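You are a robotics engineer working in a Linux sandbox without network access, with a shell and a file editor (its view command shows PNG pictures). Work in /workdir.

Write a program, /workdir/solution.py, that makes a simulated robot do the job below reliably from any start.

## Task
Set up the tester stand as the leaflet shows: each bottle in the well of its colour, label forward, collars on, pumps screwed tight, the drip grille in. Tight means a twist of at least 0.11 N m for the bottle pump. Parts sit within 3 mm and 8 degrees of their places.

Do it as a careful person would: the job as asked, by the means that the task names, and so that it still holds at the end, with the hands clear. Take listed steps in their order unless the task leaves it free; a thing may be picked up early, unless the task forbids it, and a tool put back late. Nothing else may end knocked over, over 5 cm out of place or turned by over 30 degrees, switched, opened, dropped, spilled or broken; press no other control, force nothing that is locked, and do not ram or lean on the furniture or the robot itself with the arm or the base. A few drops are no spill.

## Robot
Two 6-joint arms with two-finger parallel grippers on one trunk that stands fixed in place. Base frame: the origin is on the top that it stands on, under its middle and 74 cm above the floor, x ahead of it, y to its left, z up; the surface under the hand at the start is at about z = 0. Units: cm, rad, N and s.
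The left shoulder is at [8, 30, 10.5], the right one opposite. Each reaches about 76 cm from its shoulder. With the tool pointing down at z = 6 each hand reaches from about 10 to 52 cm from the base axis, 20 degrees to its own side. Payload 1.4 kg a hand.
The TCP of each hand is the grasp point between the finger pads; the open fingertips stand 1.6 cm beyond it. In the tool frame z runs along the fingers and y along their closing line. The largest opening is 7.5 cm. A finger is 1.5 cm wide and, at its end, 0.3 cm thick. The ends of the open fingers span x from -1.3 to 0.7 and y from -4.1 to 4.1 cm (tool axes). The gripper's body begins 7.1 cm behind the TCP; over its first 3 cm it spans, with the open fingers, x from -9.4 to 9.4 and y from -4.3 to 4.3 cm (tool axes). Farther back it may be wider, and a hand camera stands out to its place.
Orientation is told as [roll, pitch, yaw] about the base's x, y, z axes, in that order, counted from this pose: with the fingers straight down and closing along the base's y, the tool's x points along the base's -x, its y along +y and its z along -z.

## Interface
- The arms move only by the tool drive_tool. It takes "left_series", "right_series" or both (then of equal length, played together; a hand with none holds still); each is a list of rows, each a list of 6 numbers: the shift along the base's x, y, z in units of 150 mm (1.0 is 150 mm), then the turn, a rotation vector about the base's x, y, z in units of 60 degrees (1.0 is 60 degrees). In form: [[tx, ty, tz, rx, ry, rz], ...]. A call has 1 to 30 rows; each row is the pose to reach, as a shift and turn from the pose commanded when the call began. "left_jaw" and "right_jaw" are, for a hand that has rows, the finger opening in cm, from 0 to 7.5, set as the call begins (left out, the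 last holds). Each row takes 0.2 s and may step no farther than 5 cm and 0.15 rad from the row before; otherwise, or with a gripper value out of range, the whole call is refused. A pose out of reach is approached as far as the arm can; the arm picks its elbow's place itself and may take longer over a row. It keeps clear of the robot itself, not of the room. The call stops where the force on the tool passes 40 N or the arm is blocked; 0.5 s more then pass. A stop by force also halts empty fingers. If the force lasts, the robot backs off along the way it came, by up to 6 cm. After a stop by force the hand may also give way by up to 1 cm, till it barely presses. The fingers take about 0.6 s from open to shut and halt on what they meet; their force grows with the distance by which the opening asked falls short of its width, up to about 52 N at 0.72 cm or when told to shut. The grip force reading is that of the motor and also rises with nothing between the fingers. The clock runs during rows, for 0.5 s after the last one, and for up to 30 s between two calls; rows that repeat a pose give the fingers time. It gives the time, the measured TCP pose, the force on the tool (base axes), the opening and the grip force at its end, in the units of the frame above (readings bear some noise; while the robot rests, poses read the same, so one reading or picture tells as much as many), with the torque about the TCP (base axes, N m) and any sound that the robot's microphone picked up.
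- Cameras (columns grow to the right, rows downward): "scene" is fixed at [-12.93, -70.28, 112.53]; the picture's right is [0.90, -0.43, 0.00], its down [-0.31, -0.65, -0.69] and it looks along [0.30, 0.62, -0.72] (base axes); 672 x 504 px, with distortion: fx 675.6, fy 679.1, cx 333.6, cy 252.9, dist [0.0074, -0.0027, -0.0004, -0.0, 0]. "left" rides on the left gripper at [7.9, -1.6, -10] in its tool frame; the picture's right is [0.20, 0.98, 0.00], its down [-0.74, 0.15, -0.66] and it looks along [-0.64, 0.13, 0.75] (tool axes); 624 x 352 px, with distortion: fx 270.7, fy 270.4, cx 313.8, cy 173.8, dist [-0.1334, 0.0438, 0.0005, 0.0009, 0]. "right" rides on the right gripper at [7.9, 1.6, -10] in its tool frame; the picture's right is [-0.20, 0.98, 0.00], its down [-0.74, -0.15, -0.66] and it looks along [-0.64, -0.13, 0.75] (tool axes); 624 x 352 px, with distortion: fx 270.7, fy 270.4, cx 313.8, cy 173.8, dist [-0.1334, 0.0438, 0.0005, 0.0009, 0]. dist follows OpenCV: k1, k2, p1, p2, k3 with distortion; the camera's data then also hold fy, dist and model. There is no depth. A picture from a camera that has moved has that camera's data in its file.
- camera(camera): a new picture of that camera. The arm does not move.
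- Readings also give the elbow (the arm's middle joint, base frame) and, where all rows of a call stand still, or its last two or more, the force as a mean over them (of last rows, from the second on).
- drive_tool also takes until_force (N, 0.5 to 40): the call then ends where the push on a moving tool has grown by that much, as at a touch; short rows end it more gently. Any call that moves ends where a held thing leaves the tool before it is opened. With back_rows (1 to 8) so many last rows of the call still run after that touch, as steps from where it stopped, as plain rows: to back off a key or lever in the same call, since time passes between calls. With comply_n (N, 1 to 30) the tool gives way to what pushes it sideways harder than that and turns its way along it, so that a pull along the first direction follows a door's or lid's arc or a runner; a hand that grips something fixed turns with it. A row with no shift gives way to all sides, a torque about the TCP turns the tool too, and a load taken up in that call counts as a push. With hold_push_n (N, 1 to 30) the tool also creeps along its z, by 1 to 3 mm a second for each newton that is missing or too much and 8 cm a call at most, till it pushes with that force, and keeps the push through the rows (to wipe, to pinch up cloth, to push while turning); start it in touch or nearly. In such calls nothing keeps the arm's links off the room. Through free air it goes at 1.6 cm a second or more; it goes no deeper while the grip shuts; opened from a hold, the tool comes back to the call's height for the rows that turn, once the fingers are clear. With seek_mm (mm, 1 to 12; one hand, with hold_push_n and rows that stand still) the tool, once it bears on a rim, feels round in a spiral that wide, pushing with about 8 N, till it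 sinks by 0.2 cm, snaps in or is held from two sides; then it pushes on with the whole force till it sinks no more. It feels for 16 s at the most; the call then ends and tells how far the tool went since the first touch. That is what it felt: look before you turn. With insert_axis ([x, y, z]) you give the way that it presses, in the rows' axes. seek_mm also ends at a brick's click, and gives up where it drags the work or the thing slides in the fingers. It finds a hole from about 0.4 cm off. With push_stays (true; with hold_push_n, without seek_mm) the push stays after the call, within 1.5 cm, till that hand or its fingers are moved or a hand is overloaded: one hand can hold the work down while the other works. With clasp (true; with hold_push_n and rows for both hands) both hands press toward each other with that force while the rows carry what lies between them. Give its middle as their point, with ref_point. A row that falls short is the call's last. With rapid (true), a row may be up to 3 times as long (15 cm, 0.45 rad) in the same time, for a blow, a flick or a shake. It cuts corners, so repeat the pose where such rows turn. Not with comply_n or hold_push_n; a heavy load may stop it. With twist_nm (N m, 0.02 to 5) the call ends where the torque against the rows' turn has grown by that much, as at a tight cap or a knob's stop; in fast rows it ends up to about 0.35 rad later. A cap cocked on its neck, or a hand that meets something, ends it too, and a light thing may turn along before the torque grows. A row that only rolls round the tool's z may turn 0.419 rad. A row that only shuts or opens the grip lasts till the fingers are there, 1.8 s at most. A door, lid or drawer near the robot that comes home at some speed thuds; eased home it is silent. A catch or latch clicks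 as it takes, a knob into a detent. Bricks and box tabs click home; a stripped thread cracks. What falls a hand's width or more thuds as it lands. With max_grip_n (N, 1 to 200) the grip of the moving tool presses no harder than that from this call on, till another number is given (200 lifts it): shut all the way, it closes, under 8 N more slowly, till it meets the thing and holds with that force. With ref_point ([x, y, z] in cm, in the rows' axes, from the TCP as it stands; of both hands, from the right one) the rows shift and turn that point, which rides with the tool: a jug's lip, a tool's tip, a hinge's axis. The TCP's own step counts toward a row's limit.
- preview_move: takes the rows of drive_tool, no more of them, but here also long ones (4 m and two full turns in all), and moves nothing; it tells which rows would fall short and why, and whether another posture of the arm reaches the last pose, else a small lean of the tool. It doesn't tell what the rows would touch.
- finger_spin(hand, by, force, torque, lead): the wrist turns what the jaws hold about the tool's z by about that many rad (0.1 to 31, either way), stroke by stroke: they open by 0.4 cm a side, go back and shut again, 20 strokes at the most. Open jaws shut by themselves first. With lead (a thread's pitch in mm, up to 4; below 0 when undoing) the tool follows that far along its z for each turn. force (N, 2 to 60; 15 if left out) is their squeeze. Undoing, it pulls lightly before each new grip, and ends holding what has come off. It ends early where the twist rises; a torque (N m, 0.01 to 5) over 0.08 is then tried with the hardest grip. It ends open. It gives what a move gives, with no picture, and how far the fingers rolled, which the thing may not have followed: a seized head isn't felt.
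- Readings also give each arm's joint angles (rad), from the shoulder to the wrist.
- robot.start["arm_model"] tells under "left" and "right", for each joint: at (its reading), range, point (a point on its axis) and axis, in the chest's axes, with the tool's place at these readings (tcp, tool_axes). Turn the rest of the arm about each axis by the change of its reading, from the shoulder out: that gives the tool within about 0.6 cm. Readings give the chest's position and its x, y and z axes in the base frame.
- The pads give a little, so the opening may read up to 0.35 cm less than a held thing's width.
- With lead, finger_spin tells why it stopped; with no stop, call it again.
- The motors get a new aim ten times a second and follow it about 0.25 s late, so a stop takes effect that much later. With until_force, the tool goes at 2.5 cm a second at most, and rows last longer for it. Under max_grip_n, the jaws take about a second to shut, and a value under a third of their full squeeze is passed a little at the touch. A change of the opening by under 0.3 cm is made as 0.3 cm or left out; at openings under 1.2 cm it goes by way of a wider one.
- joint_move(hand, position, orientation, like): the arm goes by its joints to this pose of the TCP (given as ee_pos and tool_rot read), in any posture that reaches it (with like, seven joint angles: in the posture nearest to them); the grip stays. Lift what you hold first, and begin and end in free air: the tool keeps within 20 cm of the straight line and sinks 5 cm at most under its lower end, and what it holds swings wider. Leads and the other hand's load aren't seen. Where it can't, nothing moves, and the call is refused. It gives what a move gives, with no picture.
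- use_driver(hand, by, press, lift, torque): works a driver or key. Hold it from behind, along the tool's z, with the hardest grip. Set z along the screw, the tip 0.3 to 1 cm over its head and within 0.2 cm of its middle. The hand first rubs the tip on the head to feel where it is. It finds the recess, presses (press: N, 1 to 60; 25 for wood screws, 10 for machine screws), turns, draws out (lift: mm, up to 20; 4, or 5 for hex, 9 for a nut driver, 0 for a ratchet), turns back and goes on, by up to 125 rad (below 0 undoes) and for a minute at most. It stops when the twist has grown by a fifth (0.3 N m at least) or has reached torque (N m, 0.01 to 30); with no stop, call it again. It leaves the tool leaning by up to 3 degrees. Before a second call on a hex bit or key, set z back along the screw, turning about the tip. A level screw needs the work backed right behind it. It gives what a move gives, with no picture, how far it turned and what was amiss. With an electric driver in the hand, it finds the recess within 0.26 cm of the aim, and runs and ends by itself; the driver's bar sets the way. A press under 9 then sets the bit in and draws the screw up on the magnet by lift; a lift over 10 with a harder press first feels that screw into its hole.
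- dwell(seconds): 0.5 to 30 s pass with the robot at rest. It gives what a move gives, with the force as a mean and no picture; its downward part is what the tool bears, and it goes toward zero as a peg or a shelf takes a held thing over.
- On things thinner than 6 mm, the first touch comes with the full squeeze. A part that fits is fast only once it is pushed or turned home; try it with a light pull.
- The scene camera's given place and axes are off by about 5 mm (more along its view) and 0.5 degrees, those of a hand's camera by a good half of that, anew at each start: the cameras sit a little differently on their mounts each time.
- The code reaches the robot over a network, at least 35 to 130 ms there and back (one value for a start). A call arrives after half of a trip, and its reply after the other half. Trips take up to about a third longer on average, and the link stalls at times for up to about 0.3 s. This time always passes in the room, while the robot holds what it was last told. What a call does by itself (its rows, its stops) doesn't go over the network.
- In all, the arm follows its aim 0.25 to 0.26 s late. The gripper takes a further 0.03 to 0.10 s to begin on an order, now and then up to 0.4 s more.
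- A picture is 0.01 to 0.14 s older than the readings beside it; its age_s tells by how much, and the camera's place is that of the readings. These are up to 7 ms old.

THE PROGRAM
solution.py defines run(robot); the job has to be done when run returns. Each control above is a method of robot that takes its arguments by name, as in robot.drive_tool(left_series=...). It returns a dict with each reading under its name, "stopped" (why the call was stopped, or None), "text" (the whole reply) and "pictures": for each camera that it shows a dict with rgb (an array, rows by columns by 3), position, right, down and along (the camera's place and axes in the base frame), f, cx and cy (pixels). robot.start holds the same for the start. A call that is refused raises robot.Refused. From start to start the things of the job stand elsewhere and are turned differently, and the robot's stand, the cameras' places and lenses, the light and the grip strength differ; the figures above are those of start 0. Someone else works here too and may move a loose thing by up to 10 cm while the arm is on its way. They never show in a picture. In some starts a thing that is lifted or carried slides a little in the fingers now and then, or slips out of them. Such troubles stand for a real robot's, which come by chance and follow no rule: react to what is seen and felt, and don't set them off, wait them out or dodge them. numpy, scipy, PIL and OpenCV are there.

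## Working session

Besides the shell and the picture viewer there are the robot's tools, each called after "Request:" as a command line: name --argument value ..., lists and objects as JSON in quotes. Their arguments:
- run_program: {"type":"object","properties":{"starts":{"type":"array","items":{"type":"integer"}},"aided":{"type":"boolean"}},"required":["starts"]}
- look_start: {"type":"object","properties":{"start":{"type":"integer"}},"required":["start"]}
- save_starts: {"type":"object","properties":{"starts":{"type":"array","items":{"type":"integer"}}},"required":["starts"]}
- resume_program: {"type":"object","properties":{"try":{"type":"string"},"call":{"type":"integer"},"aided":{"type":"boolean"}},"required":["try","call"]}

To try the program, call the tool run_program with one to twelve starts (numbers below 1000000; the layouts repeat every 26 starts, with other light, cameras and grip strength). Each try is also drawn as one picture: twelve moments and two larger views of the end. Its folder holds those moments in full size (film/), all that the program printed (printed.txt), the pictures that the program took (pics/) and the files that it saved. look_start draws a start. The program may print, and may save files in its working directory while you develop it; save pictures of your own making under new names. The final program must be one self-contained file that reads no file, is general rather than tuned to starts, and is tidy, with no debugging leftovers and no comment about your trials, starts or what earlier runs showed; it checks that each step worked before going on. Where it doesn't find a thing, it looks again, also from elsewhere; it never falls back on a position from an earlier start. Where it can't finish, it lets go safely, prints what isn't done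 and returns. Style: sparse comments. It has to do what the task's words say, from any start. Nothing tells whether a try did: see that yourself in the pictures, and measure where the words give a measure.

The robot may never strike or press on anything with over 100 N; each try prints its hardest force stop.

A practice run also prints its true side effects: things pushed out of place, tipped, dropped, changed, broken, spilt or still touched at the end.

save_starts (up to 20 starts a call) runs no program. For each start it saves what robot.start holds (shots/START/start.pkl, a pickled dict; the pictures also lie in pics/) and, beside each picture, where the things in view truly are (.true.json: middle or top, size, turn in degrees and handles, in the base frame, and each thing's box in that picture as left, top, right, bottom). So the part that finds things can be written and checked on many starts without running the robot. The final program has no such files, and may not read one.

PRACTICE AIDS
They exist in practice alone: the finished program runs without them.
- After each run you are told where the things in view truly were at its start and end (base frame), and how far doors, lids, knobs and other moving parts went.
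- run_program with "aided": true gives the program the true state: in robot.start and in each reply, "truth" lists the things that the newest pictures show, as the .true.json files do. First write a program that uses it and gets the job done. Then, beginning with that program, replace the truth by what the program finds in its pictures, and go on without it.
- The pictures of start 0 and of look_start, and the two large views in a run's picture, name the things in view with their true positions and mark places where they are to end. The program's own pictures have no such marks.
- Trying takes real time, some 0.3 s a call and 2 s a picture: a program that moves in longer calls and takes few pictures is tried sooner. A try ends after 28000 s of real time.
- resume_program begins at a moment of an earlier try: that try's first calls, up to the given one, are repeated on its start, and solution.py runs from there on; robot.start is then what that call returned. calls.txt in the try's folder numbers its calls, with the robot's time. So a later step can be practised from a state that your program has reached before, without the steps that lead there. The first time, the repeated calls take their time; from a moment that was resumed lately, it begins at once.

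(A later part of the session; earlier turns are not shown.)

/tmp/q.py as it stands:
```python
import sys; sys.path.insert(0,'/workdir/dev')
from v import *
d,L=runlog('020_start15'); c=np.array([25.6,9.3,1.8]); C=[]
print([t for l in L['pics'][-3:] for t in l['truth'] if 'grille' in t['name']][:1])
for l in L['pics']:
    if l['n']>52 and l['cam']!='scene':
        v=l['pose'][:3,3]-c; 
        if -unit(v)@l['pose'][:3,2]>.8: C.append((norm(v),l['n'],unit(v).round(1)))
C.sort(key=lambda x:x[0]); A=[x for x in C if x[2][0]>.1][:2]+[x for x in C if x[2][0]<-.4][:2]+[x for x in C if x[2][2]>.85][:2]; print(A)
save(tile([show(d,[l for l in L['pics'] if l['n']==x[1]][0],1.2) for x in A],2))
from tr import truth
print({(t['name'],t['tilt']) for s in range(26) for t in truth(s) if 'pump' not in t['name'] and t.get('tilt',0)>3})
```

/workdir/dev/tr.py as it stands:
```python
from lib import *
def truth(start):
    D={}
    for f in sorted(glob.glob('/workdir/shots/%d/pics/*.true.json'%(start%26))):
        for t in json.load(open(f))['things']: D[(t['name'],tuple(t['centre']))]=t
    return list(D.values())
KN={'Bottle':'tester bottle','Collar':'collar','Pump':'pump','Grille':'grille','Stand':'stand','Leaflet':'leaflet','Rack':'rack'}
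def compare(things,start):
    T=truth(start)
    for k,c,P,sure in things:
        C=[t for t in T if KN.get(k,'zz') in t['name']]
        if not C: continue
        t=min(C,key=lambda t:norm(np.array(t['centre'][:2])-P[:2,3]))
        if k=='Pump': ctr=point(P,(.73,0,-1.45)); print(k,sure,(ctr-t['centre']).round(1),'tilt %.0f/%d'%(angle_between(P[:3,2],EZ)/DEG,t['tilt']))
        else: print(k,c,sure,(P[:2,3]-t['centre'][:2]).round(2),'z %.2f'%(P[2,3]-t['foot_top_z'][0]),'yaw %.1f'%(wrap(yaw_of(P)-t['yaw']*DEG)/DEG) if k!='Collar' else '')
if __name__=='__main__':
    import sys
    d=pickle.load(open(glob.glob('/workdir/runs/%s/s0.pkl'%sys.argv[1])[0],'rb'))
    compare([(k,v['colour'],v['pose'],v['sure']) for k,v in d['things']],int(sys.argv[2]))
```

```bash
cd /workdir/dev; cat pb.py p6.py
```

```text
# ---------------------------------------------------------------- the job

ORDER = Grille, Bottle, Collar, Pump
COUNTS = {Grille: 1, Bottle: 4, Collar: 4, Pump: 4}
PATIENCE = 24


class Job(Fitter):
    subject = None

    def bottle_under(self, place):
        return min(self.seated(Bottle), key=lambda bottle: norm((bottle.pose - place)[:2, 3]))

    def seats(self, thing):
        """The thing's places in the finished stand that are still empty."""
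        if isinstance(thing, Grille):
            places = hinge(2, np.array([0, PI]), Stand.TROUGH)
        elif isinstance(thing, Bottle):
            places = pose(Stand.WELLS[[self.stand.colours.index(thing.colour)]])
        else:
            taken = [point(inv(self.stand.pose), other.centre) for other in self.seated(type(thing))]
            places = np.concatenate([hinge(2, np.arange(24) * PI / 12, well + (Pump.REST if isinstance(thing, Pump) else Bottle.SHOULDER) * EZ)
                                     for well in Stand.WELLS if all(abs(other[0] - well[0]) > 3 for other in taken)])
        return self.stand.pose @ places

    def due(self):
        """The kind of thing that the leaflet wants next."""
        return next((kind for kind in ORDER if len(self.seated(kind)) < COUNTS[kind]), None)

    def move_for(self, thing):
        return self.plan(thing, self.seats(thing), aside=not (thing.ready and isinstance(thing, self.due())))

    def in_the_way(self, thing):
        """The loose things that hinder the move that there would be without them."""
        everything, others = self.things, self.loose(thing)
        self.things = [other for other in everything if other not in others]
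        try:
            move = self.move_for(thing)
        finally:
            self.things = everything
        places = np.r_[[thing.pose], self.seats(thing)[::6] if isinstance(thing, self.due()) else [thing.pose]]
        thing.hindered = True
        return [other for other in others if self.gaps(thing, places, [other]).min() < 0.4] + (self.brushed(move, 1.5) if move else [])

    def choose(self):
        """The cheapest move for a thing that is due, else for a thing that is in its way."""
        things = [thing for thing in self.loose() if isinstance(thing, self.due()) and thing.sure]
        tried, cramped = list(things), []
        while things:
            moves = sorted(filter(None, map(self.move_for, things)), key=lambda move: move.cost)
            for move in moves:
                if not (move.thing.stuck and self.brushed(move, 0.8)):
                    return move
            cramped += moves
            hindering = [other for thing in things for other in self.in_the_way(thing)]
            things = [other for other in self.loose(*tried) if other.sure and other in hindering]
            tried += things
        if cramped:
            return cramped[0]
        for thing in tried:
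            thing.failures, thing.stuck = thing.failures + 1, thing.stuck + 1
            if thing.stuck % 3 == 0:
                thing.tried = []
                self.doubt(thing)
        return None

    def in_seat(self, thing, picture):
        """Whether the picture shows the thing in the seat that its pose names, and where it is; None if it isn't seen."""
        seat, covers = thing.pose, self.covers(thing)
        starts = [align_grille(picture, seat) if isinstance(thing, Grille) else seat]
        if not isinstance(thing, Grille):
            starts += [nudged(seat, np.r_[0, 0, thing.GATES[-1].entry, tilt]) for tilt in circle(0.15, 0, 4)]
        fits = [fit_thing(thing, picture, [start], (0.4, 0.4, 0.5, 0.1, 0.1, 0.1), 0.6, covers, start) for start in starts]
        fit = max(fits, key=lambda fit: fit.support * (1.15 if fit is fits[0] else 1))
        marks = thing.skin[thing.skin[:, 2] >= 0]
        off = carry(fit.pose, marks) - carry(levelled(seat, fit.pose) if isinstance(thing, (Collar, Pump)) else seat, marks)
        if fit.quality < 0.3 or fit.support < 6:
            return None, seat
        return bool(np.abs(off[:, 2]).max() < thing.PROUD and norm(off[:, :2].mean(0)) < thing.ASTRAY), fit.pose

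    def confirm(self, thing, picture=None):
        """Tells whether the thing is in its seat, looking from elsewhere too if it doesn't seem so; else notes where it is."""
        bottle = self.bottle_under(thing.pose) if isinstance(thing, (Collar, Pump)) else None
        marks = carry(thing.pose, thing.skin[thing.skin[:, 2] >= 0][::3] * 1.2) + 0.4 * EZ
        thing.seated, visited, found = True, [], []
        for _ in range(3):
            if picture is None:
                arm, q = self.best_view(self.arms.values(), marks, lambda scales, _: np.minimum(scales, 14) ** 2, visited)
                visited.append(q)
                self.go(arm, q, 7.5)
                picture = self.look(arm.hand, bottle)
            seated, place = self.in_seat(thing, picture)
            if seated and isinstance(thing, Pump):
                thing.pose = levelled(thing.pose, place @ flat(0, 0, spout_turn(picture, place, set(self.of_kind(Pump)) - {thing})))
            if seated:
                return True
            picture = None
            found += [place] * (seated is not None)
            if len(found) == 2:
                break
        if found:
            thing.pose, thing.seated = found[-1], False
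        else:
            self.doubt(thing)
        return False

    def deliver(self, thing):
        move = self.move_for(thing) if self.holder(thing).setbacks < 3 else None
        move = move or self.plan(thing, self.seats(thing), aside=True)
        if not move:
            raise Trouble(f"there is no place for the {thing} as it is held")
        bottle = self.bottle_under(self.stand.pose @ move.target) if move.final and isinstance(thing, (Collar, Pump)) else None
        picture = self.put(move, bottle)
        if not move.final:
            if thing not in self.notice(picture) or not thing.ready:
                self.doubt(thing)
        elif not self.confirm(thing, picture):
            raise Trouble(f"the {thing} is not in its seat")

    def undone(self):
        counts = {f"{kind.__name__.lower()}(s) not in place": COUNTS[kind] - len(self.seated(kind)) for kind in ORDER}
        counts["pump(s) not tight"] = sum(not pump.tight for pump in self.seated(Pump))
        return {what: count for what, count in counts.items() if count}

    def step(self):
        """Puts down the thing that is held, or screws down a pump, or takes the next thing."""
        self.subject = next((arm.load for arm in self.arms.values() if arm.load), None)
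        if self.subject:
            return self.deliver(self.subject)
        self.subject = next((pump for pump in self.seated(Pump) if not pump.tight), None)
        if self.subject:
            return self.screw(self.subject, self.bottle_under(self.subject.pose))
        if any(kind in (Bottle, self.due()) for kind, _ in self.missing()):
            self.park_both()
            self.notice(self.look("scene"))
            self.search(Bottle, self.due(), pictures=6)
        move = self.choose()
        if not move:
            self.look_again()
            raise Trouble(f"no {self.due().__name__.lower()} can be taken")
        self.subject = move.thing
        self.pick(move)

    def park_both(self):
        for arm in sorted(self.arms.values(), key=lambda arm: arm.parked):
            self.park(arm)

    def look_again(self):
        """Looks for what is missing, in the empty seats too; where no picture is clear, the likeliest find is taken for it."""
        kind = self.due()
        for thing in self.things:
            thing.merit *= 1 if thing.sure else 0.4
        self.search(*ORDER, pictures=8)
        for thing in sorted(self.of_kind(kind), key=lambda thing: -thing.merit):
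            thing.sure = thing.sure or (thing.merit > 2.5 and (kind, thing.colour) in self.missing())
        for colour in [colour for other, colour in self.missing() if other is kind]:
            for place in self.seats(kind(np.eye(4), colour))[::24]:
                thing = kind(place, colour)
                if (kind, colour) in self.missing() and self.confirm(thing):
                    thing.sure, thing.merit = True, 10.0
                    self.things.append(thing)

    def regain(self, arm):
        """The load has slipped: what still hangs in the fingers is to be put down near by, what is gone is to be looked for."""
        thing, pads = arm.load, point(arm.tool, PADS)
        if arm.width < 0.6 or (isinstance(thing, Bottle) and pads[2] < Bottle.MOUTH + 1):
            thing.pose = flat(*pads[:2]) @ thing.rests()[0]
            self.doubt(thing)
            return self.release(arm, 7.5)
        if isinstance(thing, Bottle) and arm.width < 2.5:
            arm.grip = arm.seized = inv(arm.tool) @ flat(*pads[:2], yaw_of(arm.tool @ arm.grip), pads[2] - 10.6)
        arm.span, arm.sharp, arm.setbacks = arm.width, 1.0, arm.setbacks + 3
        self.see_load(arm, self.look(arm.hand))

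    def recover(self, trouble):
        """Takes note of what went wrong, and of what has left the fingers."""
        if self.subject:
            self.subject.failures += 1
            if self.subject.failures % 4 == 0 and self.subject in self.loose():
                self.doubt(self.subject)
        for arm in self.arms.values():
            arm.setbacks += 1
            if arm.load and abs(arm.width - arm.span) > min(0.25, 0.5 * arm.span):
                self.regain(arm)
        if isinstance(trouble, HemmedIn):
            self.edge_away(trouble.arm)

    def attempt(self, action, tries=1):
        """Tells whether the action went through, at one of so many tries."""
        mishaps = Trouble, ValueError, self.robot.Refused
        for _ in range(tries):
            try:
                action()
                return True
            except mishaps as trouble:
                print(trouble)
                with contextlib.suppress(*mishaps):
                    self.recover(trouble)
        return False

    def work(self):
        """Goes on step by step for as long as the job gets nearer to its end."""
        fewest, patience = math.inf, PATIENCE
        while self.undone() and patience:
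            self.attempt(self.step)
            left = sum(self.undone().values()) + COUNTS[Pump] - len(self.seated(Pump))
            fewest, patience = min(left, fewest), PATIENCE if left < fewest else patience - 1

    def review(self):
        """The grille is the one part that nothing holds down."""
        for grille in self.seated(Grille):
            self.confirm(grille)

    def finish(self):
        """Puts down what is still held and takes both hands clear."""
        for arm in self.arms.values():
            if arm.load:
                arm.setbacks += 3
                self.deliver(arm.load)
        self.park_both()


def run(robot):
    job = Job(robot)
    if job.attempt(job.get_bearings, 2) and job.attempt(job.calibrate_both, 4):
        job.attempt(lambda: job.search(*ORDER), 3)
        job.work()
        if not job.undone():
            job.attempt(job.review, 2)
            job.work()
        job.attempt(job.finish, 10)
    for what, count in job.undone().items():
        print(f"Not done: {count} {what}")
    if not job.undone():
        print("The tester stand is set up.")


# ---------------------------------------------------------------- the robot in its room

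def posture_pool(hand, count=2500):
    """Postures spread over the space above the table, with the tool between straight down and level."""
    random = np.random.default_rng(1)
    swing, out, z, turn = (random.uniform(*ends, 12 * count) for ends in ((-2.4, 2.4), (12, 62), (14, 36), (-2.1, 2.1)))
    swing *= np.where(np.arange(len(swing)) % 2, 1.0, 0.6)
    lean = np.c_[random.normal(0, 0.35, len(z)), -random.uniform(-0.45, 1.15, len(z)), 0 * z]
    tools = hinge(2, swing, BASES[hand] * (1, 1, 0)) @ pose(np.c_[out, 0 * z, z], rot(lean) @ leaning(turn, 0 * z))
    q, margin = inverse(hand, tools)
    return q[margin > 0.14][:count]


def has_flats(thing, grip):
    """Whether the pads lie on flat sides of the thing, not on a round part."""
    return isinstance(thing, Grille) or (isinstance(thing, Bottle) and point(inv(grip), PADS)[2] < Bottle.SHOULDER)


def squeezed(thing, grip):
    """The thing's pose in the tool's frame once the pads have centred it and squared it up."""
    closing = grip[1, :3] * (1, 1, isinstance(thing, Grille))
    closing = closing * (np.abs(closing) == np.abs(closing).max()) if has_flats(thing, grip) else closing
    grip = turned(grip, np.cross(grip[:3, :3] @ unit(closing), EY), PADS)
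    return shifted(grip, -(grip @ thing.SOLIDS[0].frame)[1, 3] * EY)


def in_grip(thing, tool, grip, slide):
    """How a held thing may lie otherwise than thought: it slides along the pads, swings between them, spins."""
    place = tool @ grip
    arm = place[:3, 3] - point(tool, PADS)
    skew = 0.008 + 0.08 * slide * isinstance(thing, Pump)
    sizes = np.array([slide, 0.05, slide, skew, 0.25 * slide, skew])
    spin = 0 if has_flats(thing, grip) or isinstance(thing, Collar) else 0.03 + 0.2 * slide
    ways = [np.r_[axis, 0, 0, 0] for axis in tool[:3, :3].T] + [np.r_[np.cross(axis, arm), axis] for axis in tool[:3, :3].T]
    ways = np.c_[np.array(ways).T * sizes, np.r_[0, 0, 0, spin * place[:3, 2]]]
    return ways @ ways.T


class Rig:
    """The arms and cameras, and what is known of the things round them."""

    def __init__(self, robot):
        self.robot, self.calibration = robot, Calibration({})
        self.arms = {hand: Arm(robot, hand, self.calibration) for hand in HANDS}
        self.pools = {hand: posture_pool(hand) for hand in HANDS}
        self.stand, self.fixtures, self.things = None, [], []
        for camera, data in robot.start["pictures"].items():
            mount = Picture(data).given
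            self.calibration.given[camera] = inv(self.arms[camera].shown) @ mount if camera in HANDS else mount

    def other(self, arm):
        return self.arms["right" if arm.hand == "left" else "left"]

    def standing(self, *without):
        held = [arm.load for arm in self.arms.values()]
        return [t for t in [self.stand] + self.fixtures + self.things if t and t not in held and t not in without]

    def seated(self, kind):
        return [thing for thing in self.things if isinstance(thing, kind) and thing.seated]

    def loose(self, *without):
        return [thing for thing in self.standing(self.stand, *self.fixtures, *without) if not thing.seated]

    def gaps(self, thing, places, others):
        """How far the thing would be from the others at each place."""
        points = carry(places, thing.skin)
        return Room(None, others, []).gaps(np.concatenate([points, 0 * points[..., :1]], -1))

    def room(self, arm, *without, alone=False):
        other = self.other(arm)
        balls = [MAST, np.array([(*BASES[other.hand][:2], z, 7.5) for z in (3, 11)])]
        if not alone:
            balls.append(arm_balls(other.hand, other.q, other.balls()[::2] + (0, 0, 0, 1.2)))
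        all_bottles_known = sum(isinstance(thing, Bottle) and thing.merit > 1 for thing in self.things) == len(COLOURS)
        return Room(arm.hand, self.standing(*without), balls, 0.0 if all_bottles_known or alone else 10.3)

    def covers(self, *without):
        held = [s for arm in self.arms.values() if arm.load and arm.load not in without for s in arm.load.solids(arm.tool @ arm.grip)]
        return Covers([s for thing in self.standing(*without) if thing.sure for s in thing.solids()] + held)

    def develop(self, camera, data):
        picture, arm = Picture(data, camera), self.arms.get(camera)
        if arm:
            reading, _ = inverse(camera, picture.given @ inv(self.calibration.given[camera]))
            arm.reading = reading if np.abs(reading - arm.reading).max() < 0.02 else arm.reading
            picture.q, picture.width, picture.pose = arm.reading, arm.width, self.calibration.mount(camera)
            for cloud in finger_clouds(arm.width):
                picture.hide(cloud, 3)
            picture.hidden[296:] = picture.hidden[282:, 170:450] = 1
        picture.pose = self.calibration.camera(camera, picture.q)
        picture.hide_balls(MAST, 1)
        for each in self.arms.values():
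            picture.hide(corners(block(5, 5, 0, 11, 5, flat(*BASES[each.hand][:2]))), 1)
            balls = arm_balls(each.hand, each.q, gripper_balls(each.hand, each.width)[-24:])
            picture.hide_balls(balls[:8] if each is arm else balls, 2)
            if each is not arm:
                for cloud in finger_clouds(each.width):
                    picture.hide(carry(each.tool, cloud), 4)
        return picture

    def offset_of(self, bottle, picture, spread):
        """How far off its place a seated bottle's neck seems in the picture, going by its neighbours and the collars too."""
        parts = [(part, self.covers(part)) for part in self.standing()
                 if part.seated and isinstance(part, (Bottle, Collar)) and picture.shows(picture.project(carry(part.pose, part.skin))).any()]
        neck = bottle.pose @ pose(10.5 * EZ)

        def draw(edges):
            for part, covers in parts:
                edges.include(part.draw, inv(neck) @ part.pose, 1.0 if part is bottle else 0.4,
                              lambda eye, points: ~covers.block(point(neck, eye), carry(neck, points)))

        best = None
        for start in shifted(neck, np.outer([0, 1, -1], 1.2 * spread * EZ)):
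            fit = Fit(draw, start, [picture], np.repeat([spread, 0.005], 3), (9, 5, 3, 2, 2), neck)
            best = fit if best is None or fit.support > 1.05 * best.support else best
            if best.quality > 0.7:
                break
        return (best.pose - neck)[:3, 3] * (best.quality > 0.35 and best.support > 12)

    def look(self, camera, bottle=None):
        """A new picture; where it shows the stand, or that seated bottle, it tells where the camera and its hand truly are."""
        picture, arm = self.develop(camera, self.robot.camera(camera=camera)["pictures"][camera]), self.arms.get(camera)
        placed = self.stand and self.calibration.see_stand(picture, self.stand.draw, self.covers(self.stand))
        if placed:
            shift, self.stand.pose = self.calibration.stand() @ inv(self.stand.pose), self.calibration.stand()
            for thing in self.standing(self.stand):
                thing.pose = shift @ thing.pose
        if arm:
            reckoned = picture.pose[:3, 3]
            picture.pose = picture.pose if placed else arm.error @ picture.pose
            if bottle:
                drift = picture.pose[:3, 3] - self.offset_of(bottle, picture, 0.15 if placed else 0.35) - reckoned
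                picture.pose = pose(reckoned + unit(drift) * min(norm(drift), 0.8), picture.pose[:3, :3])
            picture.tool = picture.pose @ inv(self.calibration.mount(camera))
            arm.error = picture.tool @ inv(forward(camera, arm.q))
        return picture

    def see_load(self, arm, picture):
        """Finds how the held thing lies in the hand, where it may have slid or swung; tells whether it was seen there."""
        thing, tool, covers = arm.load, picture.tool, self.covers(arm.load)
        thing.pose = tool @ arm.grip

        def fit(grip, slide, reaches):
            return Fit(thing.draw, tool @ grip, [picture], in_grip(thing, tool, grip, slide), np.minimum(reaches, thing.FINEST), covers=covers)

        def worth(fit):
            """A pump that is tilted toward the camera looks much like one that is tilted away."""
            return fit.support - 50 * isinstance(thing, Pump) * angle_between(fit.pose[:3, 2], (tool @ arm.seized)[:3, 2])

        best, starts = fit(arm.seized, 0.07, (4, 3, 2, 2)), [arm.seized]
        if best.quality < 0.85 * arm.sharp:
            swing, down = min(0.45, 3 / norm(thing.skin).max()), -tool[2, :3] * (1, 0, 1)
            starts = [shifted(turned(arm.seized, swing * share * EY, PADS), slide * down)
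                      for share, slide in grid([-1, -0.5, 0, 0.5, 1], [0, 0.7, 1.5][:2 + isinstance(thing, Bottle)])]
            if isinstance(thing, Grille):
                starts = [squeezed(thing, inv(tool) @ align_grille(picture, tool @ start)) for start in starts[::2]]
        other = max((fit(start, 0.35, (12, 7, 4, 3, 2)) for start in starts), key=worth)
        moved = worth(other) > 1.1 * best.support + 2 and other.quality > 0.4
        if moved:
            best, grip = other, inv(tool) @ other.pose
            arm.seized = grip if isinstance(thing, Pump) else squeezed(thing, grip)
        seen = best.quality > 0.3 and best.support > 8
        if seen and moved and isinstance(thing, Grille):
            shift = pose((count_slots(picture, best.pose, covers) or 0) * EX)
            if abs(shift[0, 3]) < 3:
                best.pose, arm.seized = best.pose @ shift, arm.seized @ shift
        if seen:
            arm.grip, arm.sharp = inv(tool) @ best.pose, best.quality if moved else max(best.quality, 0.9 * arm.sharp)
        thing.pose = tool @ arm.grip
        return seen

    def go(self, arm, goal, jaw=None, upright=None):
        """Takes the arm to a posture, clear of everything, with the other arm out of the way."""
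        self.park(self.other(arm))
        self.steer(arm, goal, jaw, upright)

    def steer(self, arm, goal, jaw=None, upright=None):
        balls = arm.balls() if jaw is None or abs(jaw - arm.width) < 1 else np.r_[finger_balls(jaw)[::2], arm.balls()]
        way = route(self.room(arm), arm.q, goal, balls, self.pools[arm.hand], 5 if arm.load else 13, upright)
        if way is None:
            raise HemmedIn(arm)
        arm.error, arm.parked = np.eye(4), False
        arm.glide(way, jaw=jaw)

    def resting(self, arm, swing):
        outward = hinge(2, swing * np.sign(BASES[arm.hand][1]), BASES[arm.hand] * (1, 1, 0))
        return arm.solve(outward @ pose((25, 0, 21), leaning([0], [0.3])[0]))[0]

    def park(self, arm):
        if not arm.parked:
            postures = np.array([self.resting(arm, swing) for swing in (0.8, 1.2, 0.4, 1.6)])
            self.steer(arm, postures[self.room(arm).clearance(postures, arm.balls()).round(1).argmax()])
            arm.parked = True
```

```bash
cd /workdir/dev; cat st.py q.py v.py; grep -v "^ *$" ../runs/022_start51/out.txt | awk 'NR>0' | grep -n -i "trouble\|no pump\|blocked" | head -40
```

```text
from v import *
class Fake:
    def __init__(s,start): s.start=pickle.load(open('/workdir/shots/%d/start.pkl'%(start%26),'rb')); s.n=0
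def state(run,n):
    d,L=runlog(run); r=Job(Fake(int(run.split('start')[1]))); D=pickle.load(open(d+'/s0.pkl','rb'))
    r.calibration.__dict__.update(D['cal']); r.cells,r.scanned,r.bare=D['cells'],D['scanned'],D['bare']
    for h,b in D['blanks'].items(): r.blanks[h]=Picture.__new__(Picture); r.blanks[h].__dict__.update(b)
    l=[l for l in L['pics'] if l['n']<=n][-1]; r.calibration.x=l['x']; th=things(l); r.stand,r.fixtures,r.things=th[0],th[1:4]+[Cartons(th[0].pose@Cartons.BESIDE_STAND)],[t for t in th[4:] if not isinstance(t,Cartons)]; r.stand.colours=D['things'][0][1]['colours']
    for t in r.things: t.label=1; t.tight=t.seated
    c=[c for c in L['calls'] if c[0]<=n and c[1]=='drive_tool'][-1]
    for h,a in r.arms.items():
        a.read(c[3])
        if h in l['grip']: a.grip=a.seized=l['grip'][h]; a.load=min(r.things,key=lambda t:norm((t.pose-a.tool@a.grip)[:3,3]))
    return r,d,L,l
def desc(m): return m and '%s %s cost %.1f lean %.0f open %.1f %s'%(m.thing,m.arm.hand,m.cost,math.asin(np.clip(-m.grip[2,0],-1,1))/DEG,m.opening,'FINAL' if m.final else 'spot %s'%m.target[:2,3].round())
def why(r,t):
    g=t.grips(); print(t,'at',point(inv(r.stand.pose),t.centre).round(1),'axis',(inv(r.stand.pose)@t.pose)[:3,2].round(2),'spout',(inv(r.stand.pose)@t.pose)[:3,0].round(2),len(g.cost),'grips')
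    for a in r.arms.values():
        q,c=reach(a,t,t.pose@g.tool,r.way_out(t)); ok=np.flatnonzero(np.isfinite(c)); room=r.room(a,t,alone=True); room.ground=r.level(t)
        G=np.array([[room.clearance(q[s,k][None],gripper_balls(a.hand,g.opening[k]),.75)[0] for s in range(3)] for k in ok]).reshape(-1,3)
        print(' ',a.hand,len(ok),'reachable;',(G.min(1)>.1).sum() if len(ok) else 0,'free')
        for k in np.argsort(-G.min(1))[:3] if len(ok) else ():
            s=G[k].argmin(); B=arm_balls(a.hand,q[s,ok[k]],gripper_balls(a.hand,g.opening[ok[k]])); W=[(Room(a.hand,[o],[]).gaps(B[None])[0],str(o)) for o in r.standing(t)]
            print('    lean %.0f open %.1f'%(math.asin(np.clip(-g.tool[ok[k],2,0],-1,1))/DEG,g.opening[ok[k]]),G[k].round(2),[(round(x,2),o) for x,o in sorted(W)[:2]])
if __name__=='__main__':
    r,d,L,l=state(sys.argv[1],int(sys.argv[2]))
    for t in r.loose():
        if t.sure and isinstance(t,r.due()): why(r,t); t0=time.time(); print('  ->',desc(r.move_for(t)),'%.1fs'%(time.time()-t0))
import sys; sys.path.insert(0,'/workdir/dev')
from st import *
r,d,L,l=state(sys.argv[1],int(sys.argv[2])); print(r.due().__name__, 'stand',r.stand.pose[:2,3].round(1),yaw_of(r.stand.pose)/DEG)
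for t in r.loose():
    if isinstance(t,r.due()):
        print(t,t.centre.round(1),t.sure,'%.1f'%t.merit,'tilt %.0f'%(t.tilt/DEG))
        if t.sure: why(r,t); print('   ->',desc(r.move_for(t)))
from lib import *
import sys
def runlog(run):
    d=glob.glob('/workdir/runs/%s'%run)[0]; L=pickle.load(open(d+'/log.pkl','rb')); cams=[c[0] for c in L['calls'] if c[1]=='camera']
    for l in L['pics']: l['k']=cams.index(l['n']); l['total']=len(cams)
    return d,L
def getpic(d,l):
    F=sorted((f for f in glob.glob(d+'/pics/*_*.png')),key=lambda f:int(f.split('/')[-1].split('_')[0])); f=F[len(F)-l['total']+l['k']:]
    p=Picture(loadpic(f[0][:-4]),l['cam']); p.pose=l['pose']; p.tool=l['tool']; p.q=l['q']; p.width=l['width']; p.hidden=np.unpackbits(l['hidden']).reshape(p.hidden.shape).astype(np.float32); return p
def things(l):
    L=[]
    for k,c,T,sure,seated,m in l['things']:
        t=globals()[k](T,c); t.sure,t.seated,t.merit=sure,seated,m; L.append(t)
    return L
def show(d,l,k=1.0):
    p=getpic(d,l); im=(255*np.clip(p.rgb*.62,0,1)**.8).astype(np.uint8); im[p.hidden>.5,2]=np.minimum(im[p.hidden>.5,2],230)+25; im=cv2.resize(im,None,fx=k,fy=k,interpolation=cv2.INTER_CUBIC)
    for t in things(l):
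        if hasattr(t,'draw') and (p.project(t.centre)>-300).all():
            try: overlay(p,t.draw,t.pose,im,k,(-.5+.5/k,)*2,(255,0,0) if t.sure else (0,255,255))
            except Exception as e: pass
    if p.camera!='scene': im=im[::-1,::-1].copy()
    cv2.putText(im,'%d %s'%(l['n'],'S' if l['stand'] else ''),(3,14),0,.5,(255,255,0)); return im
if __name__=='__main__':
    d,L=runlog(sys.argv[1]); k=float(sys.argv[2]); N=[int(x) for x in sys.argv[3:]]
    save(tile([show(d,min(L['pics'],key=lambda l:abs(l['n']-n)),k) for n in N],max(1,int(2.6/k))))
23:#111 TROUBLE the pink bottle has slid in the fingers 
88:#327 TROUBLE the pump is not seen where it was 
92:#329 TROUBLE the pump is not seen where it was 
96:#332 TROUBLE the pump is not seen where it was 
100:the right arm was stopped: stopped in row 2 (right hand): the arm was blocked; the commanded pose is now the measured one
101:#352 TROUBLE the right arm was stopped: stopped in row 2 (right hand): the arm was blocked; the commanded pose is now the m 
115:no pump can be taken
116:#428 TROUBLE no pump can be taken 
137:no pump can be taken
138:#536 TROUBLE no pump can be taken 
154:no pump can be taken
155:#627 TROUBLE no pump can be taken 
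156:no pump can be taken
157:#627 TROUBLE no pump can be taken 
158:no pump can be taken
159:#627 TROUBLE no pump can be taken 
161:the right arm was stopped: stopped in row 8 (right hand): the arm was blocked; the commanded pose is now the measured one
162:#635 TROUBLE the right arm was stopped: stopped in row 8 (right hand): the arm was blocked; the commanded pose is now the m 
163:no pump can be taken
164:#643 TROUBLE no pump can be taken 
165:no pump can be taken
166:#643 TROUBLE no pump can be taken 
172:no pump can be taken
173:#668 TROUBLE no pump can be taken 
174:no pump can be taken
175:#678 TROUBLE no pump can be taken 
176:no pump can be taken
177:#678 TROUBLE no pump can be taken 
179:no pump can be taken
180:#684 TROUBLE no pump can be taken 
181:no pump can be taken
182:#684 TROUBLE no pump can be taken 
183:no pump can be taken
184:#684 TROUBLE no pump can be taken 
186:no pump can be taken
187:#696 TROUBLE no pump can be taken 
188:no pump can be taken
189:#696 TROUBLE no pump can be taken 
190:no pump can be taken
191:#696 TROUBLE no pump can be taken 
```

```bash
cd /workdir/dev; cat p4.py; ls ../runs/022_start51
```

```text
# ---------------------------------------------------------------- keeping clear

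FAR = 4.0
MAST = np.array([(0, 0, 2, 6.0)] + [(-0.25 * z, 0, z, 4.0) for z in range(6, 60, 5)])


def distance_to(solid, points):
    d = np.abs((points - solid.frame[:3, 3]) @ solid.frame[:3, :3]) - solid.half
    x, y = d[..., 0] + solid.radius, d[..., 1] + solid.radius
    side = np.hypot(np.maximum(x, 0), np.maximum(y, 0)) + np.minimum(np.maximum(x, y), 0) - solid.radius
    return np.hypot(np.maximum(side, 0), np.maximum(d[..., 2], 0)) + np.minimum(np.maximum(side, d[..., 2]), 0)


class Room:
    """What one arm has to keep clear of: things, and the balls of the mast and the other arm."""

    def __init__(self, hand, things, balls, ground=0.0):
        self.hand, self.balls, self.ground = hand, balls, ground
        self.solids = [(solid, thing.MARGIN * (k == 0)) for thing in things for k, solid in enumerate(thing.solids())]

    def gaps(self, balls):
        """For each set of balls, the least distance to anything but the table, up to FAR."""
        shape, balls = balls.shape[:-1], balls.reshape(-1, 4)
        gaps = np.full(len(balls), FAR)
        low, high = (balls[:, :3] - balls[:, 3:] - FAR).T.copy(), (balls[:, :3] + balls[:, 3:] + FAR).T.copy()

        def near(centre, size):
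            a, b = centre - size, centre + size
            k = np.flatnonzero((low[2] < b[2]) & (low[1] < b[1]) & (high[1] > a[1]))
            return k[(low[0, k] < b[0]) & (high[0, k] > a[0])]

        for solid, margin in self.solids:
            k = near(solid.frame[:3, 3], np.abs(solid.frame[:3, :3]) @ solid.half)
            if len(k):
                gaps[k] = np.minimum(gaps[k], distance_to(solid, balls[k, :3]) - balls[k, 3] - margin)
        for group in self.balls:
            a, b = (group[:, :3] - group[:, 3:]).min(0), (group[:, :3] + group[:, 3:]).max(0)
            k = near((a + b) / 2, (b - a) / 2)
            if len(k):
                gaps[k] = np.minimum(gaps[k], (cdist(balls[k, :3], group[:, :3]) - group[:, 3]).min(1) - balls[k, 3])
        return gaps.reshape(shape).min(-1)

    def clearance(self, q, at_tool, table=0.0):
        """The arm's least distance to the room and to itself; the table counts as that much farther unless it is hit."""
        if not len(q):
            return np.zeros(0)
        balls = arm_balls(self.hand, q, at_tool)
        own = sum(map(len, LINK_BALLS.values()))
        hand = balls[:, own:]
        column = np.hypot(norm(hand[..., :2] - BASES[self.hand][:2]), np.maximum(hand[..., 2] - 12, 0)) - 7.3 - hand[..., 3]
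        folded = norm(hand[:, ::3, None, :3] - balls[:, None, :8, :3]) - hand[:, ::3, None, 3] - balls[:, None, :8, 3]
        tip = forward(self.hand, q)[:, None, :3, 3]
        balls[..., 3] += 0.04 * np.clip(norm(balls[..., :3] - tip) - 3, 0, 25)
        floor = (balls[:, own - 5:, 2] - balls[:, own - 5:, 3]).min(1) - self.ground
        return np.min([self.gaps(balls), floor + table * (floor > -0.05), column.min(1), folded.min((1, 2)) + 0.5], 0)


def travel(a, b):
    """Roughly how many rows it takes from one posture to another."""
    return norm((b - a) * (11, 10, 9, 7, 7, 6))


def route(room, start, goal, at_tool, pool, cruise, upright=None):
    """Postures that lead clear of the room from start to goal, at the height cruise where that is no long way round."""
    hand = room.hand
    ends = room.clearance(np.array([start, goal]), at_tool, 0.5)

    def between(a, b):
        return a + (b - a) * np.linspace(0, 1, 3 + int(2.2 * travel(a, b)))[:, None]

    def passable(q):
        tools = forward(hand, q)
        grown = [gap - 0.25 + 0.12 * travel(end, q) for gap, end in zip(ends, (start, goal))]
        good = room.clearance(q, at_tool, 0.5) >= np.minimum(2.2, np.minimum(*grown))
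        return good if upright is None else good & (tools[:, 2, :3] @ upright[0] > math.cos(upright[1]))

    raised = [end + (0, -lift, bend, pitch, 0, 0) for end in (start, (start + goal) / 2, goal) for lift, bend, pitch in
              ((0.06, 0, 0.06), (0.12, 0, 0.1), (0.25, 0, 0.1), (0.3, -0.15, 0.1), (0.45, 0.1, 0.1), (0.5, -0.2, 0.2))]
    nearest = pool[np.argsort(travel(start, pool) + travel(goal, pool))]
    for count in (6, 60, 160):
        nodes = np.r_[raised, nearest[:3 * count:3]]
        nodes = nodes[slack(nodes) > 0.1]
        nodes = np.r_[[start, goal], nodes[passable(nodes)] if len(nodes) else nodes]
        heights = [carry(forward(hand, nodes[:, None] * share + nodes * (1 - share)), at_tool[::9, :3])[..., 2].min(-1)
                   for share in (0.17, 0.5, 0.83)]
        cost = travel(nodes[:, None], nodes) * (1 + np.interp(heights, (0, cruise, 50), (0.15 * cruise, 0, 1.5)).mean(0)) + 3
        known = set()
        for _ in range(40 + count):
            before = dijkstra(cost, indices=0, return_predecessors=True)[1]
            if before[1] < 0:
                break
            way = [1]
            while way[0]:
                way.insert(0, before[way[0]])
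            for a, b in zip(way, way[1:]):
                if (a, b) not in known and not passable(between(nodes[a], nodes[b])).all():
                    cost[a, b] = cost[b, a] = np.inf
                    break
                known.add((a, b))
            else:
                return nodes[way[1:]]
    return None


# ---------------------------------------------------------------- driving an arm

class Trouble(Exception):
    """A step did not work; it is looked at and tried anew."""


class HemmedIn(Trouble):
    def __init__(self, arm):
        super().__init__(f"the {arm.hand} arm finds no free way")
        self.arm = arm


class Arm:
    """Joint angles are true ones unless they are called readings; the aim is what the motors are reckoned to be told."""

    def __init__(self, robot, hand, calibration):
        self.robot, self.hand, self.calibration = robot, hand, calibration
        self.read(robot.start)
        self.aim, self.lost, self.sharp, self.setbacks = self.reading.copy(), True, 1.0, 0
        self.load, self.grip, self.seized, self.span = None, np.eye(4), np.eye(4), 0.0
        self.error, self.parked = np.eye(4), False

    def read(self, reply):
        self.reply, hand = reply, self.hand
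        self.shown = pose(reply[hand + "_ee_pos"], Rotation.from_euler("xyz", reply[hand + "_tool_rot"]).as_matrix() @ TOOL_DOWN)
        self.reading = inverse(hand, self.shown)[0]
        joints = joints_read(hand, reply[hand + "_joint angles"])
        if np.abs(self.reading - joints).max() > 0.02:
            self.reading = joints
        self.width, self.force = reply[hand + "_gripper_width"], norm(reply[hand + "_contact_force"])

    @property
    def zeros(self):
        return self.calibration.zeros(self.hand)

    @property
    def q(self):
        return self.reading + self.zeros

    @property
    def tool(self):
        return self.error @ forward(self.hand, self.q)

    def solve(self, tools):
        return inverse(self.hand, tools, self.zeros)

    def balls(self, width=None):
        balls = gripper_balls(self.hand, self.width if width is None else width)
        if self.load is None:
            return balls
        return np.r_[balls, np.c_[carry(self.grip, self.load.skin), np.zeros(len(self.load.skin))]]

    def friction(self, q):
        """How far each joint stays behind its aim; the shoulder's share grows with the weight that it bears."""
        frames = links(self.hand, q)
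        lever = sum(share * norm(frames[k][..., :2, 3] - BASES[self.hand][:2]) for k, share in ((2, 0.18), (3, 0.36), (5, 0.36), (6, 0.1)))
        out = np.tile([0.0055, 0, 0.014, 0.0125, 0.0145, 0.012], (len(q), 1))
        out[:, 1] = 0.0008 * np.maximum(lever - 4, 6)
        return out

    def send(self, aims, jaw=None, **options):
        aims = list(np.clip(aims, LOWER + 0.003, UPPER - 0.003))
        chain, k = [self.aim] + aims, 0
        while k < len(chain) - 1:
            step = displacement(*forward(self.hand, chain[k:k + 2]))
            if norm(step[:3]) > 4.9 or norm(step[3:]) > 0.147:
                chain.insert(k + 1, (chain[k] + chain[k + 1]) / 2)
            else:
                k += 1
        if jaw is not None:
            options[self.hand + "_jaw"] = float(np.clip(jaw, 0, 7.5))
        for part in np.array_split(chain[1:], (len(chain) + 28) // 30):
            rows = displacement(forward(self.hand, self.aim), forward(self.hand, part)) / np.repeat([15, PI / 3], 3)
            self.read(self.robot.drive_tool(**{self.hand + "_series": rows.tolist()}, **options))
            self.aim = part[-1]
            if self.reply["stopped"]:
                self.aim, self.lost = self.reading.copy(), True
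                return self.reply["stopped"]
        return None

    def lead(self, path):
        """The aims for a path of postures: past each by what the joints' friction takes."""
        path = np.array(path) - self.zeros
        senses, sense = [], np.zeros(6)
        for step in np.diff(np.r_[[self.reading], path], axis=0):
            sense = np.where(np.abs(step) > 0.0012 / min(len(path), 4), np.sign(step), sense)
            senses.append(sense)
        return path + self.friction(path) * np.array(senses), sense

    def follow(self, path, free=True, **options):
        """Drives through postures, one a row; in free air, where it ends tells what the aim truly is."""
        aims, sense = self.lead(path)
        stopped = self.send(np.r_[aims, aims[-1:]], **options)
        if stopped:
            raise Trouble(f"the {self.hand} arm was stopped: {stopped}")
        if free:
            lag, friction = self.aim - self.reading, self.friction(self.reading[None])[0]
            short = np.where(sense != 0, lag - friction * sense, lag - np.clip(lag, -friction, friction))
            self.aim = self.aim - short * np.where(self.lost | (np.abs(short) > 0.011), 0.9, 0.45)
            self.lost = False

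    def glide(self, postures, pace=1.0, **options):
        path = [self.q]
        for q in postures:
            tools = forward(self.hand, path[-1] + (q - path[-1]) * np.linspace(0, 1, 9)[:, None])
            steps = displacement(tools[:-1], tools[1:])
            rows = 8 * max(norm(steps[:, :3]).max() / 4.6, norm(steps[:, 3:]).max() / 0.138)
            rows = max(rows, np.abs(q - path[-1]).max() / 0.2) / pace
            path += list(np.linspace(path[-1], q, 2 + int(rows))[1:]) + [q]
        self.follow(path[1:-1], **options)

    def line(self, tool, speed=8.0, exact=True, **options):
        """Drives straight to a pose of the tool, at that many cm a second; unless exact, joints may stop at their ends."""
        step = displacement(self.tool, tool)
        rows = 1 + int(5 * max(norm(step[:3]), 20 * norm(step[3:])) / speed)
        path, margin = self.solve(inv(self.error) @ blend(self.tool, tool, np.arange(1, rows + 1) / rows))
        if exact and margin.min() < -0.03:
            raise Trouble(f"the {self.hand} arm can't reach so far")
        self.follow(path, **options)

    def miss(self, tool, marks, weights=(1, 1, 0.4)):
        """How far the worst of some points of the tool is from where that pose has it."""
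        return norm((carry(self.tool, marks) - carry(tool, marks)) * weights).max()

    def settle(self, tool, within, marks=np.outer([-3, 1], EZ), weights=(1, 1, 0.4)):
        for _ in range(4):
            if self.miss(tool, marks, weights) < within or self.force > 16:
                break
            self.line(tool)

    def jaws(self, width, force=200):
        if self.send([self.aim], width, max_grip_n=force):
            raise Trouble(f"the {self.hand} fingers were stopped")

    def let_go(self, width):
        self.load = None
        if self.send([self.aim], width, max_grip_n=200):
            self.jaws(width)
        self.aim, self.lost = self.reading.copy(), True
calls.txt
film
film.png
log.pkl
out.txt
pics
printed.txt
s0.pkl
solution.py
```

```bash
cd /workdir/dev; sed -n 78,120p ../runs/022_start51/out.txt | cut -c1-220; python q.py 022_start51 627; python v.py 022_start51 1.2 3 326 329 332 420 627
```

```text
#302 PICK collar left cost 4.9 lean 20 open 5.9 FINAL [48. 35. -1.] t 475
#310   held w 3.42 q 0.90 (-0.01 -0.02 -0.00|0.2 0.9 0.4)
#310 PUT collar left cost 0.5 lean 19 open 5.8 FINAL t 486
#319   hover (-0.05 0.01 -0.03|0.2 0.2 0.0) S err (-0.06 -0.02 -0.02|0.1 -0.0 -0.0)
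#320   sink 1.6 True (0.04 0.09 1.58|0.1 -0.5 0.1) [3.0, -0.6, 0.6]
#321   sink 0.2 True (0.03 0.10 0.35|0.4 0.0 0.1) [-0.8, 0.0, 1.1]
#324   SEAT collar True (-0.12 -0.25 0.15|-2.5 0.9 0.2)
#324 PICK pump right cost 9.6 lean -78 open 5.4 spot [ 38. -19.] [ 24. -22.   2.] t 501
#327   doubt pump [ 24. -22.   2.]
the pump is not seen where it was
#327 TROUBLE the pump is not seen where it was 
#327 PICK pump right cost 7.7 lean 82 open 4.1 FINAL [ 23. -22.   1.] t 514
#329   doubt pump [ 23. -22.   1.]
the pump is not seen where it was
#329 TROUBLE the pump is not seen where it was 
#329 PICK pump left cost 10.9 lean 82 open 4.1 FINAL [21. 13.  2.] t 528
#332   doubt pump [21. 13.  2.]
the pump is not seen where it was
#332 TROUBLE the pump is not seen where it was 
#332 PICK pump right cost 11.6 lean 82 open 4.1 FINAL [ 24. -22.   2.] t 547
#345   held w 2.95 q 0.80 (0.08 0.07 -0.22|-0.2 0.8 0.7)
#345 PUT pump right cost 0.4 lean 81 open 5.3 FINAL t 578
the right arm was stopped: stopped in row 2 (right hand): the arm was blocked; the commanded pose is now the measured one
#352 TROUBLE the right arm was stopped: stopped in row 2 (right hand): the arm was blocked; the commanded pose is now the m 
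#352 PUT pump right cost 0.4 lean 82 open 5.4 FINAL t 589
#356   hover (0.13 0.13 -0.27|0.1 0.2 -0.0)  err (0.00 0.00 -0.00|-0.0 -0.0 0.0)
#359   sink 4.8 True (-0.04 0.06 4.28|0.3 0.5 -0.1) [-0.5, 0.0, 1.3]
#367   hover (-0.06 -0.10 -0.14|-0.0 0.1 0.0)  err (0.08 0.44 0.55|0.0 0.0 0.0)
#368   sink -0.2 True (-0.08 0.05 -0.02|-0.6 -0.8 -0.7) [-0.3, -0.6, 1.7]
#371   SEAT pump True (-0.05 -0.26 0.07|-4.2 0.1 -2.8)
#383   turn l -713 0.15 False wound 165 seen 24 TRUE [36.8, 18.3, 9.8] yaw 22.0 tilt 0
#392   turn l -548 0.15 False wound 355 seen -166 TRUE [36.3, 19.6, 9.6] yaw -166.0 tilt 0
#399   turn l -358 0.15 False wound 438 seen 111 TRUE [37.2, 19.2, 9.6] yaw 114.0 tilt 0
#407   turn l -275 0.15 False wound 607 seen -58 TRUE [35.9, 18.5, 9.4] yaw -55.0 tilt 0
#414   turn l -106 0.15 False wound 711 seen -162 TRUE [36.3, 19.6, 9.3] yaw -161.0 tilt 0
#421   turn l -52 0.25 True wound 721 seen -172 TRUE [36.4, 19.6, 9.3] yaw -169.0 tilt 0
#427   turn l -52 0.25 True wound 722 seen -173 TRUE [36.4, 19.6, 9.3] yaw -171.0 tilt 0
no pump can be taken
#428 TROUBLE no pump can be taken 
#428 PICK pump left cost 15.6 lean 80 open 2.2 spot [-34. -23.] [24.  6.  2.] t 717
#436   held w 0.35 q 0.83 (0.12 -0.05 0.05|-0.4 -0.2 -0.2)
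#436 PUT pump left cost 4.2 lean 80 open 2.8 spot [-30. -17.] t 743
#441   sink -0.7 True (0.14 0.05 -0.10|0.0 0.1 1.2) [-2.0, -1.9, 8.0]
Pump stand [33.6 22. ] -92.60054692254495
pump [37.1 -0.3  1.4] False 0.6 tilt 95
```

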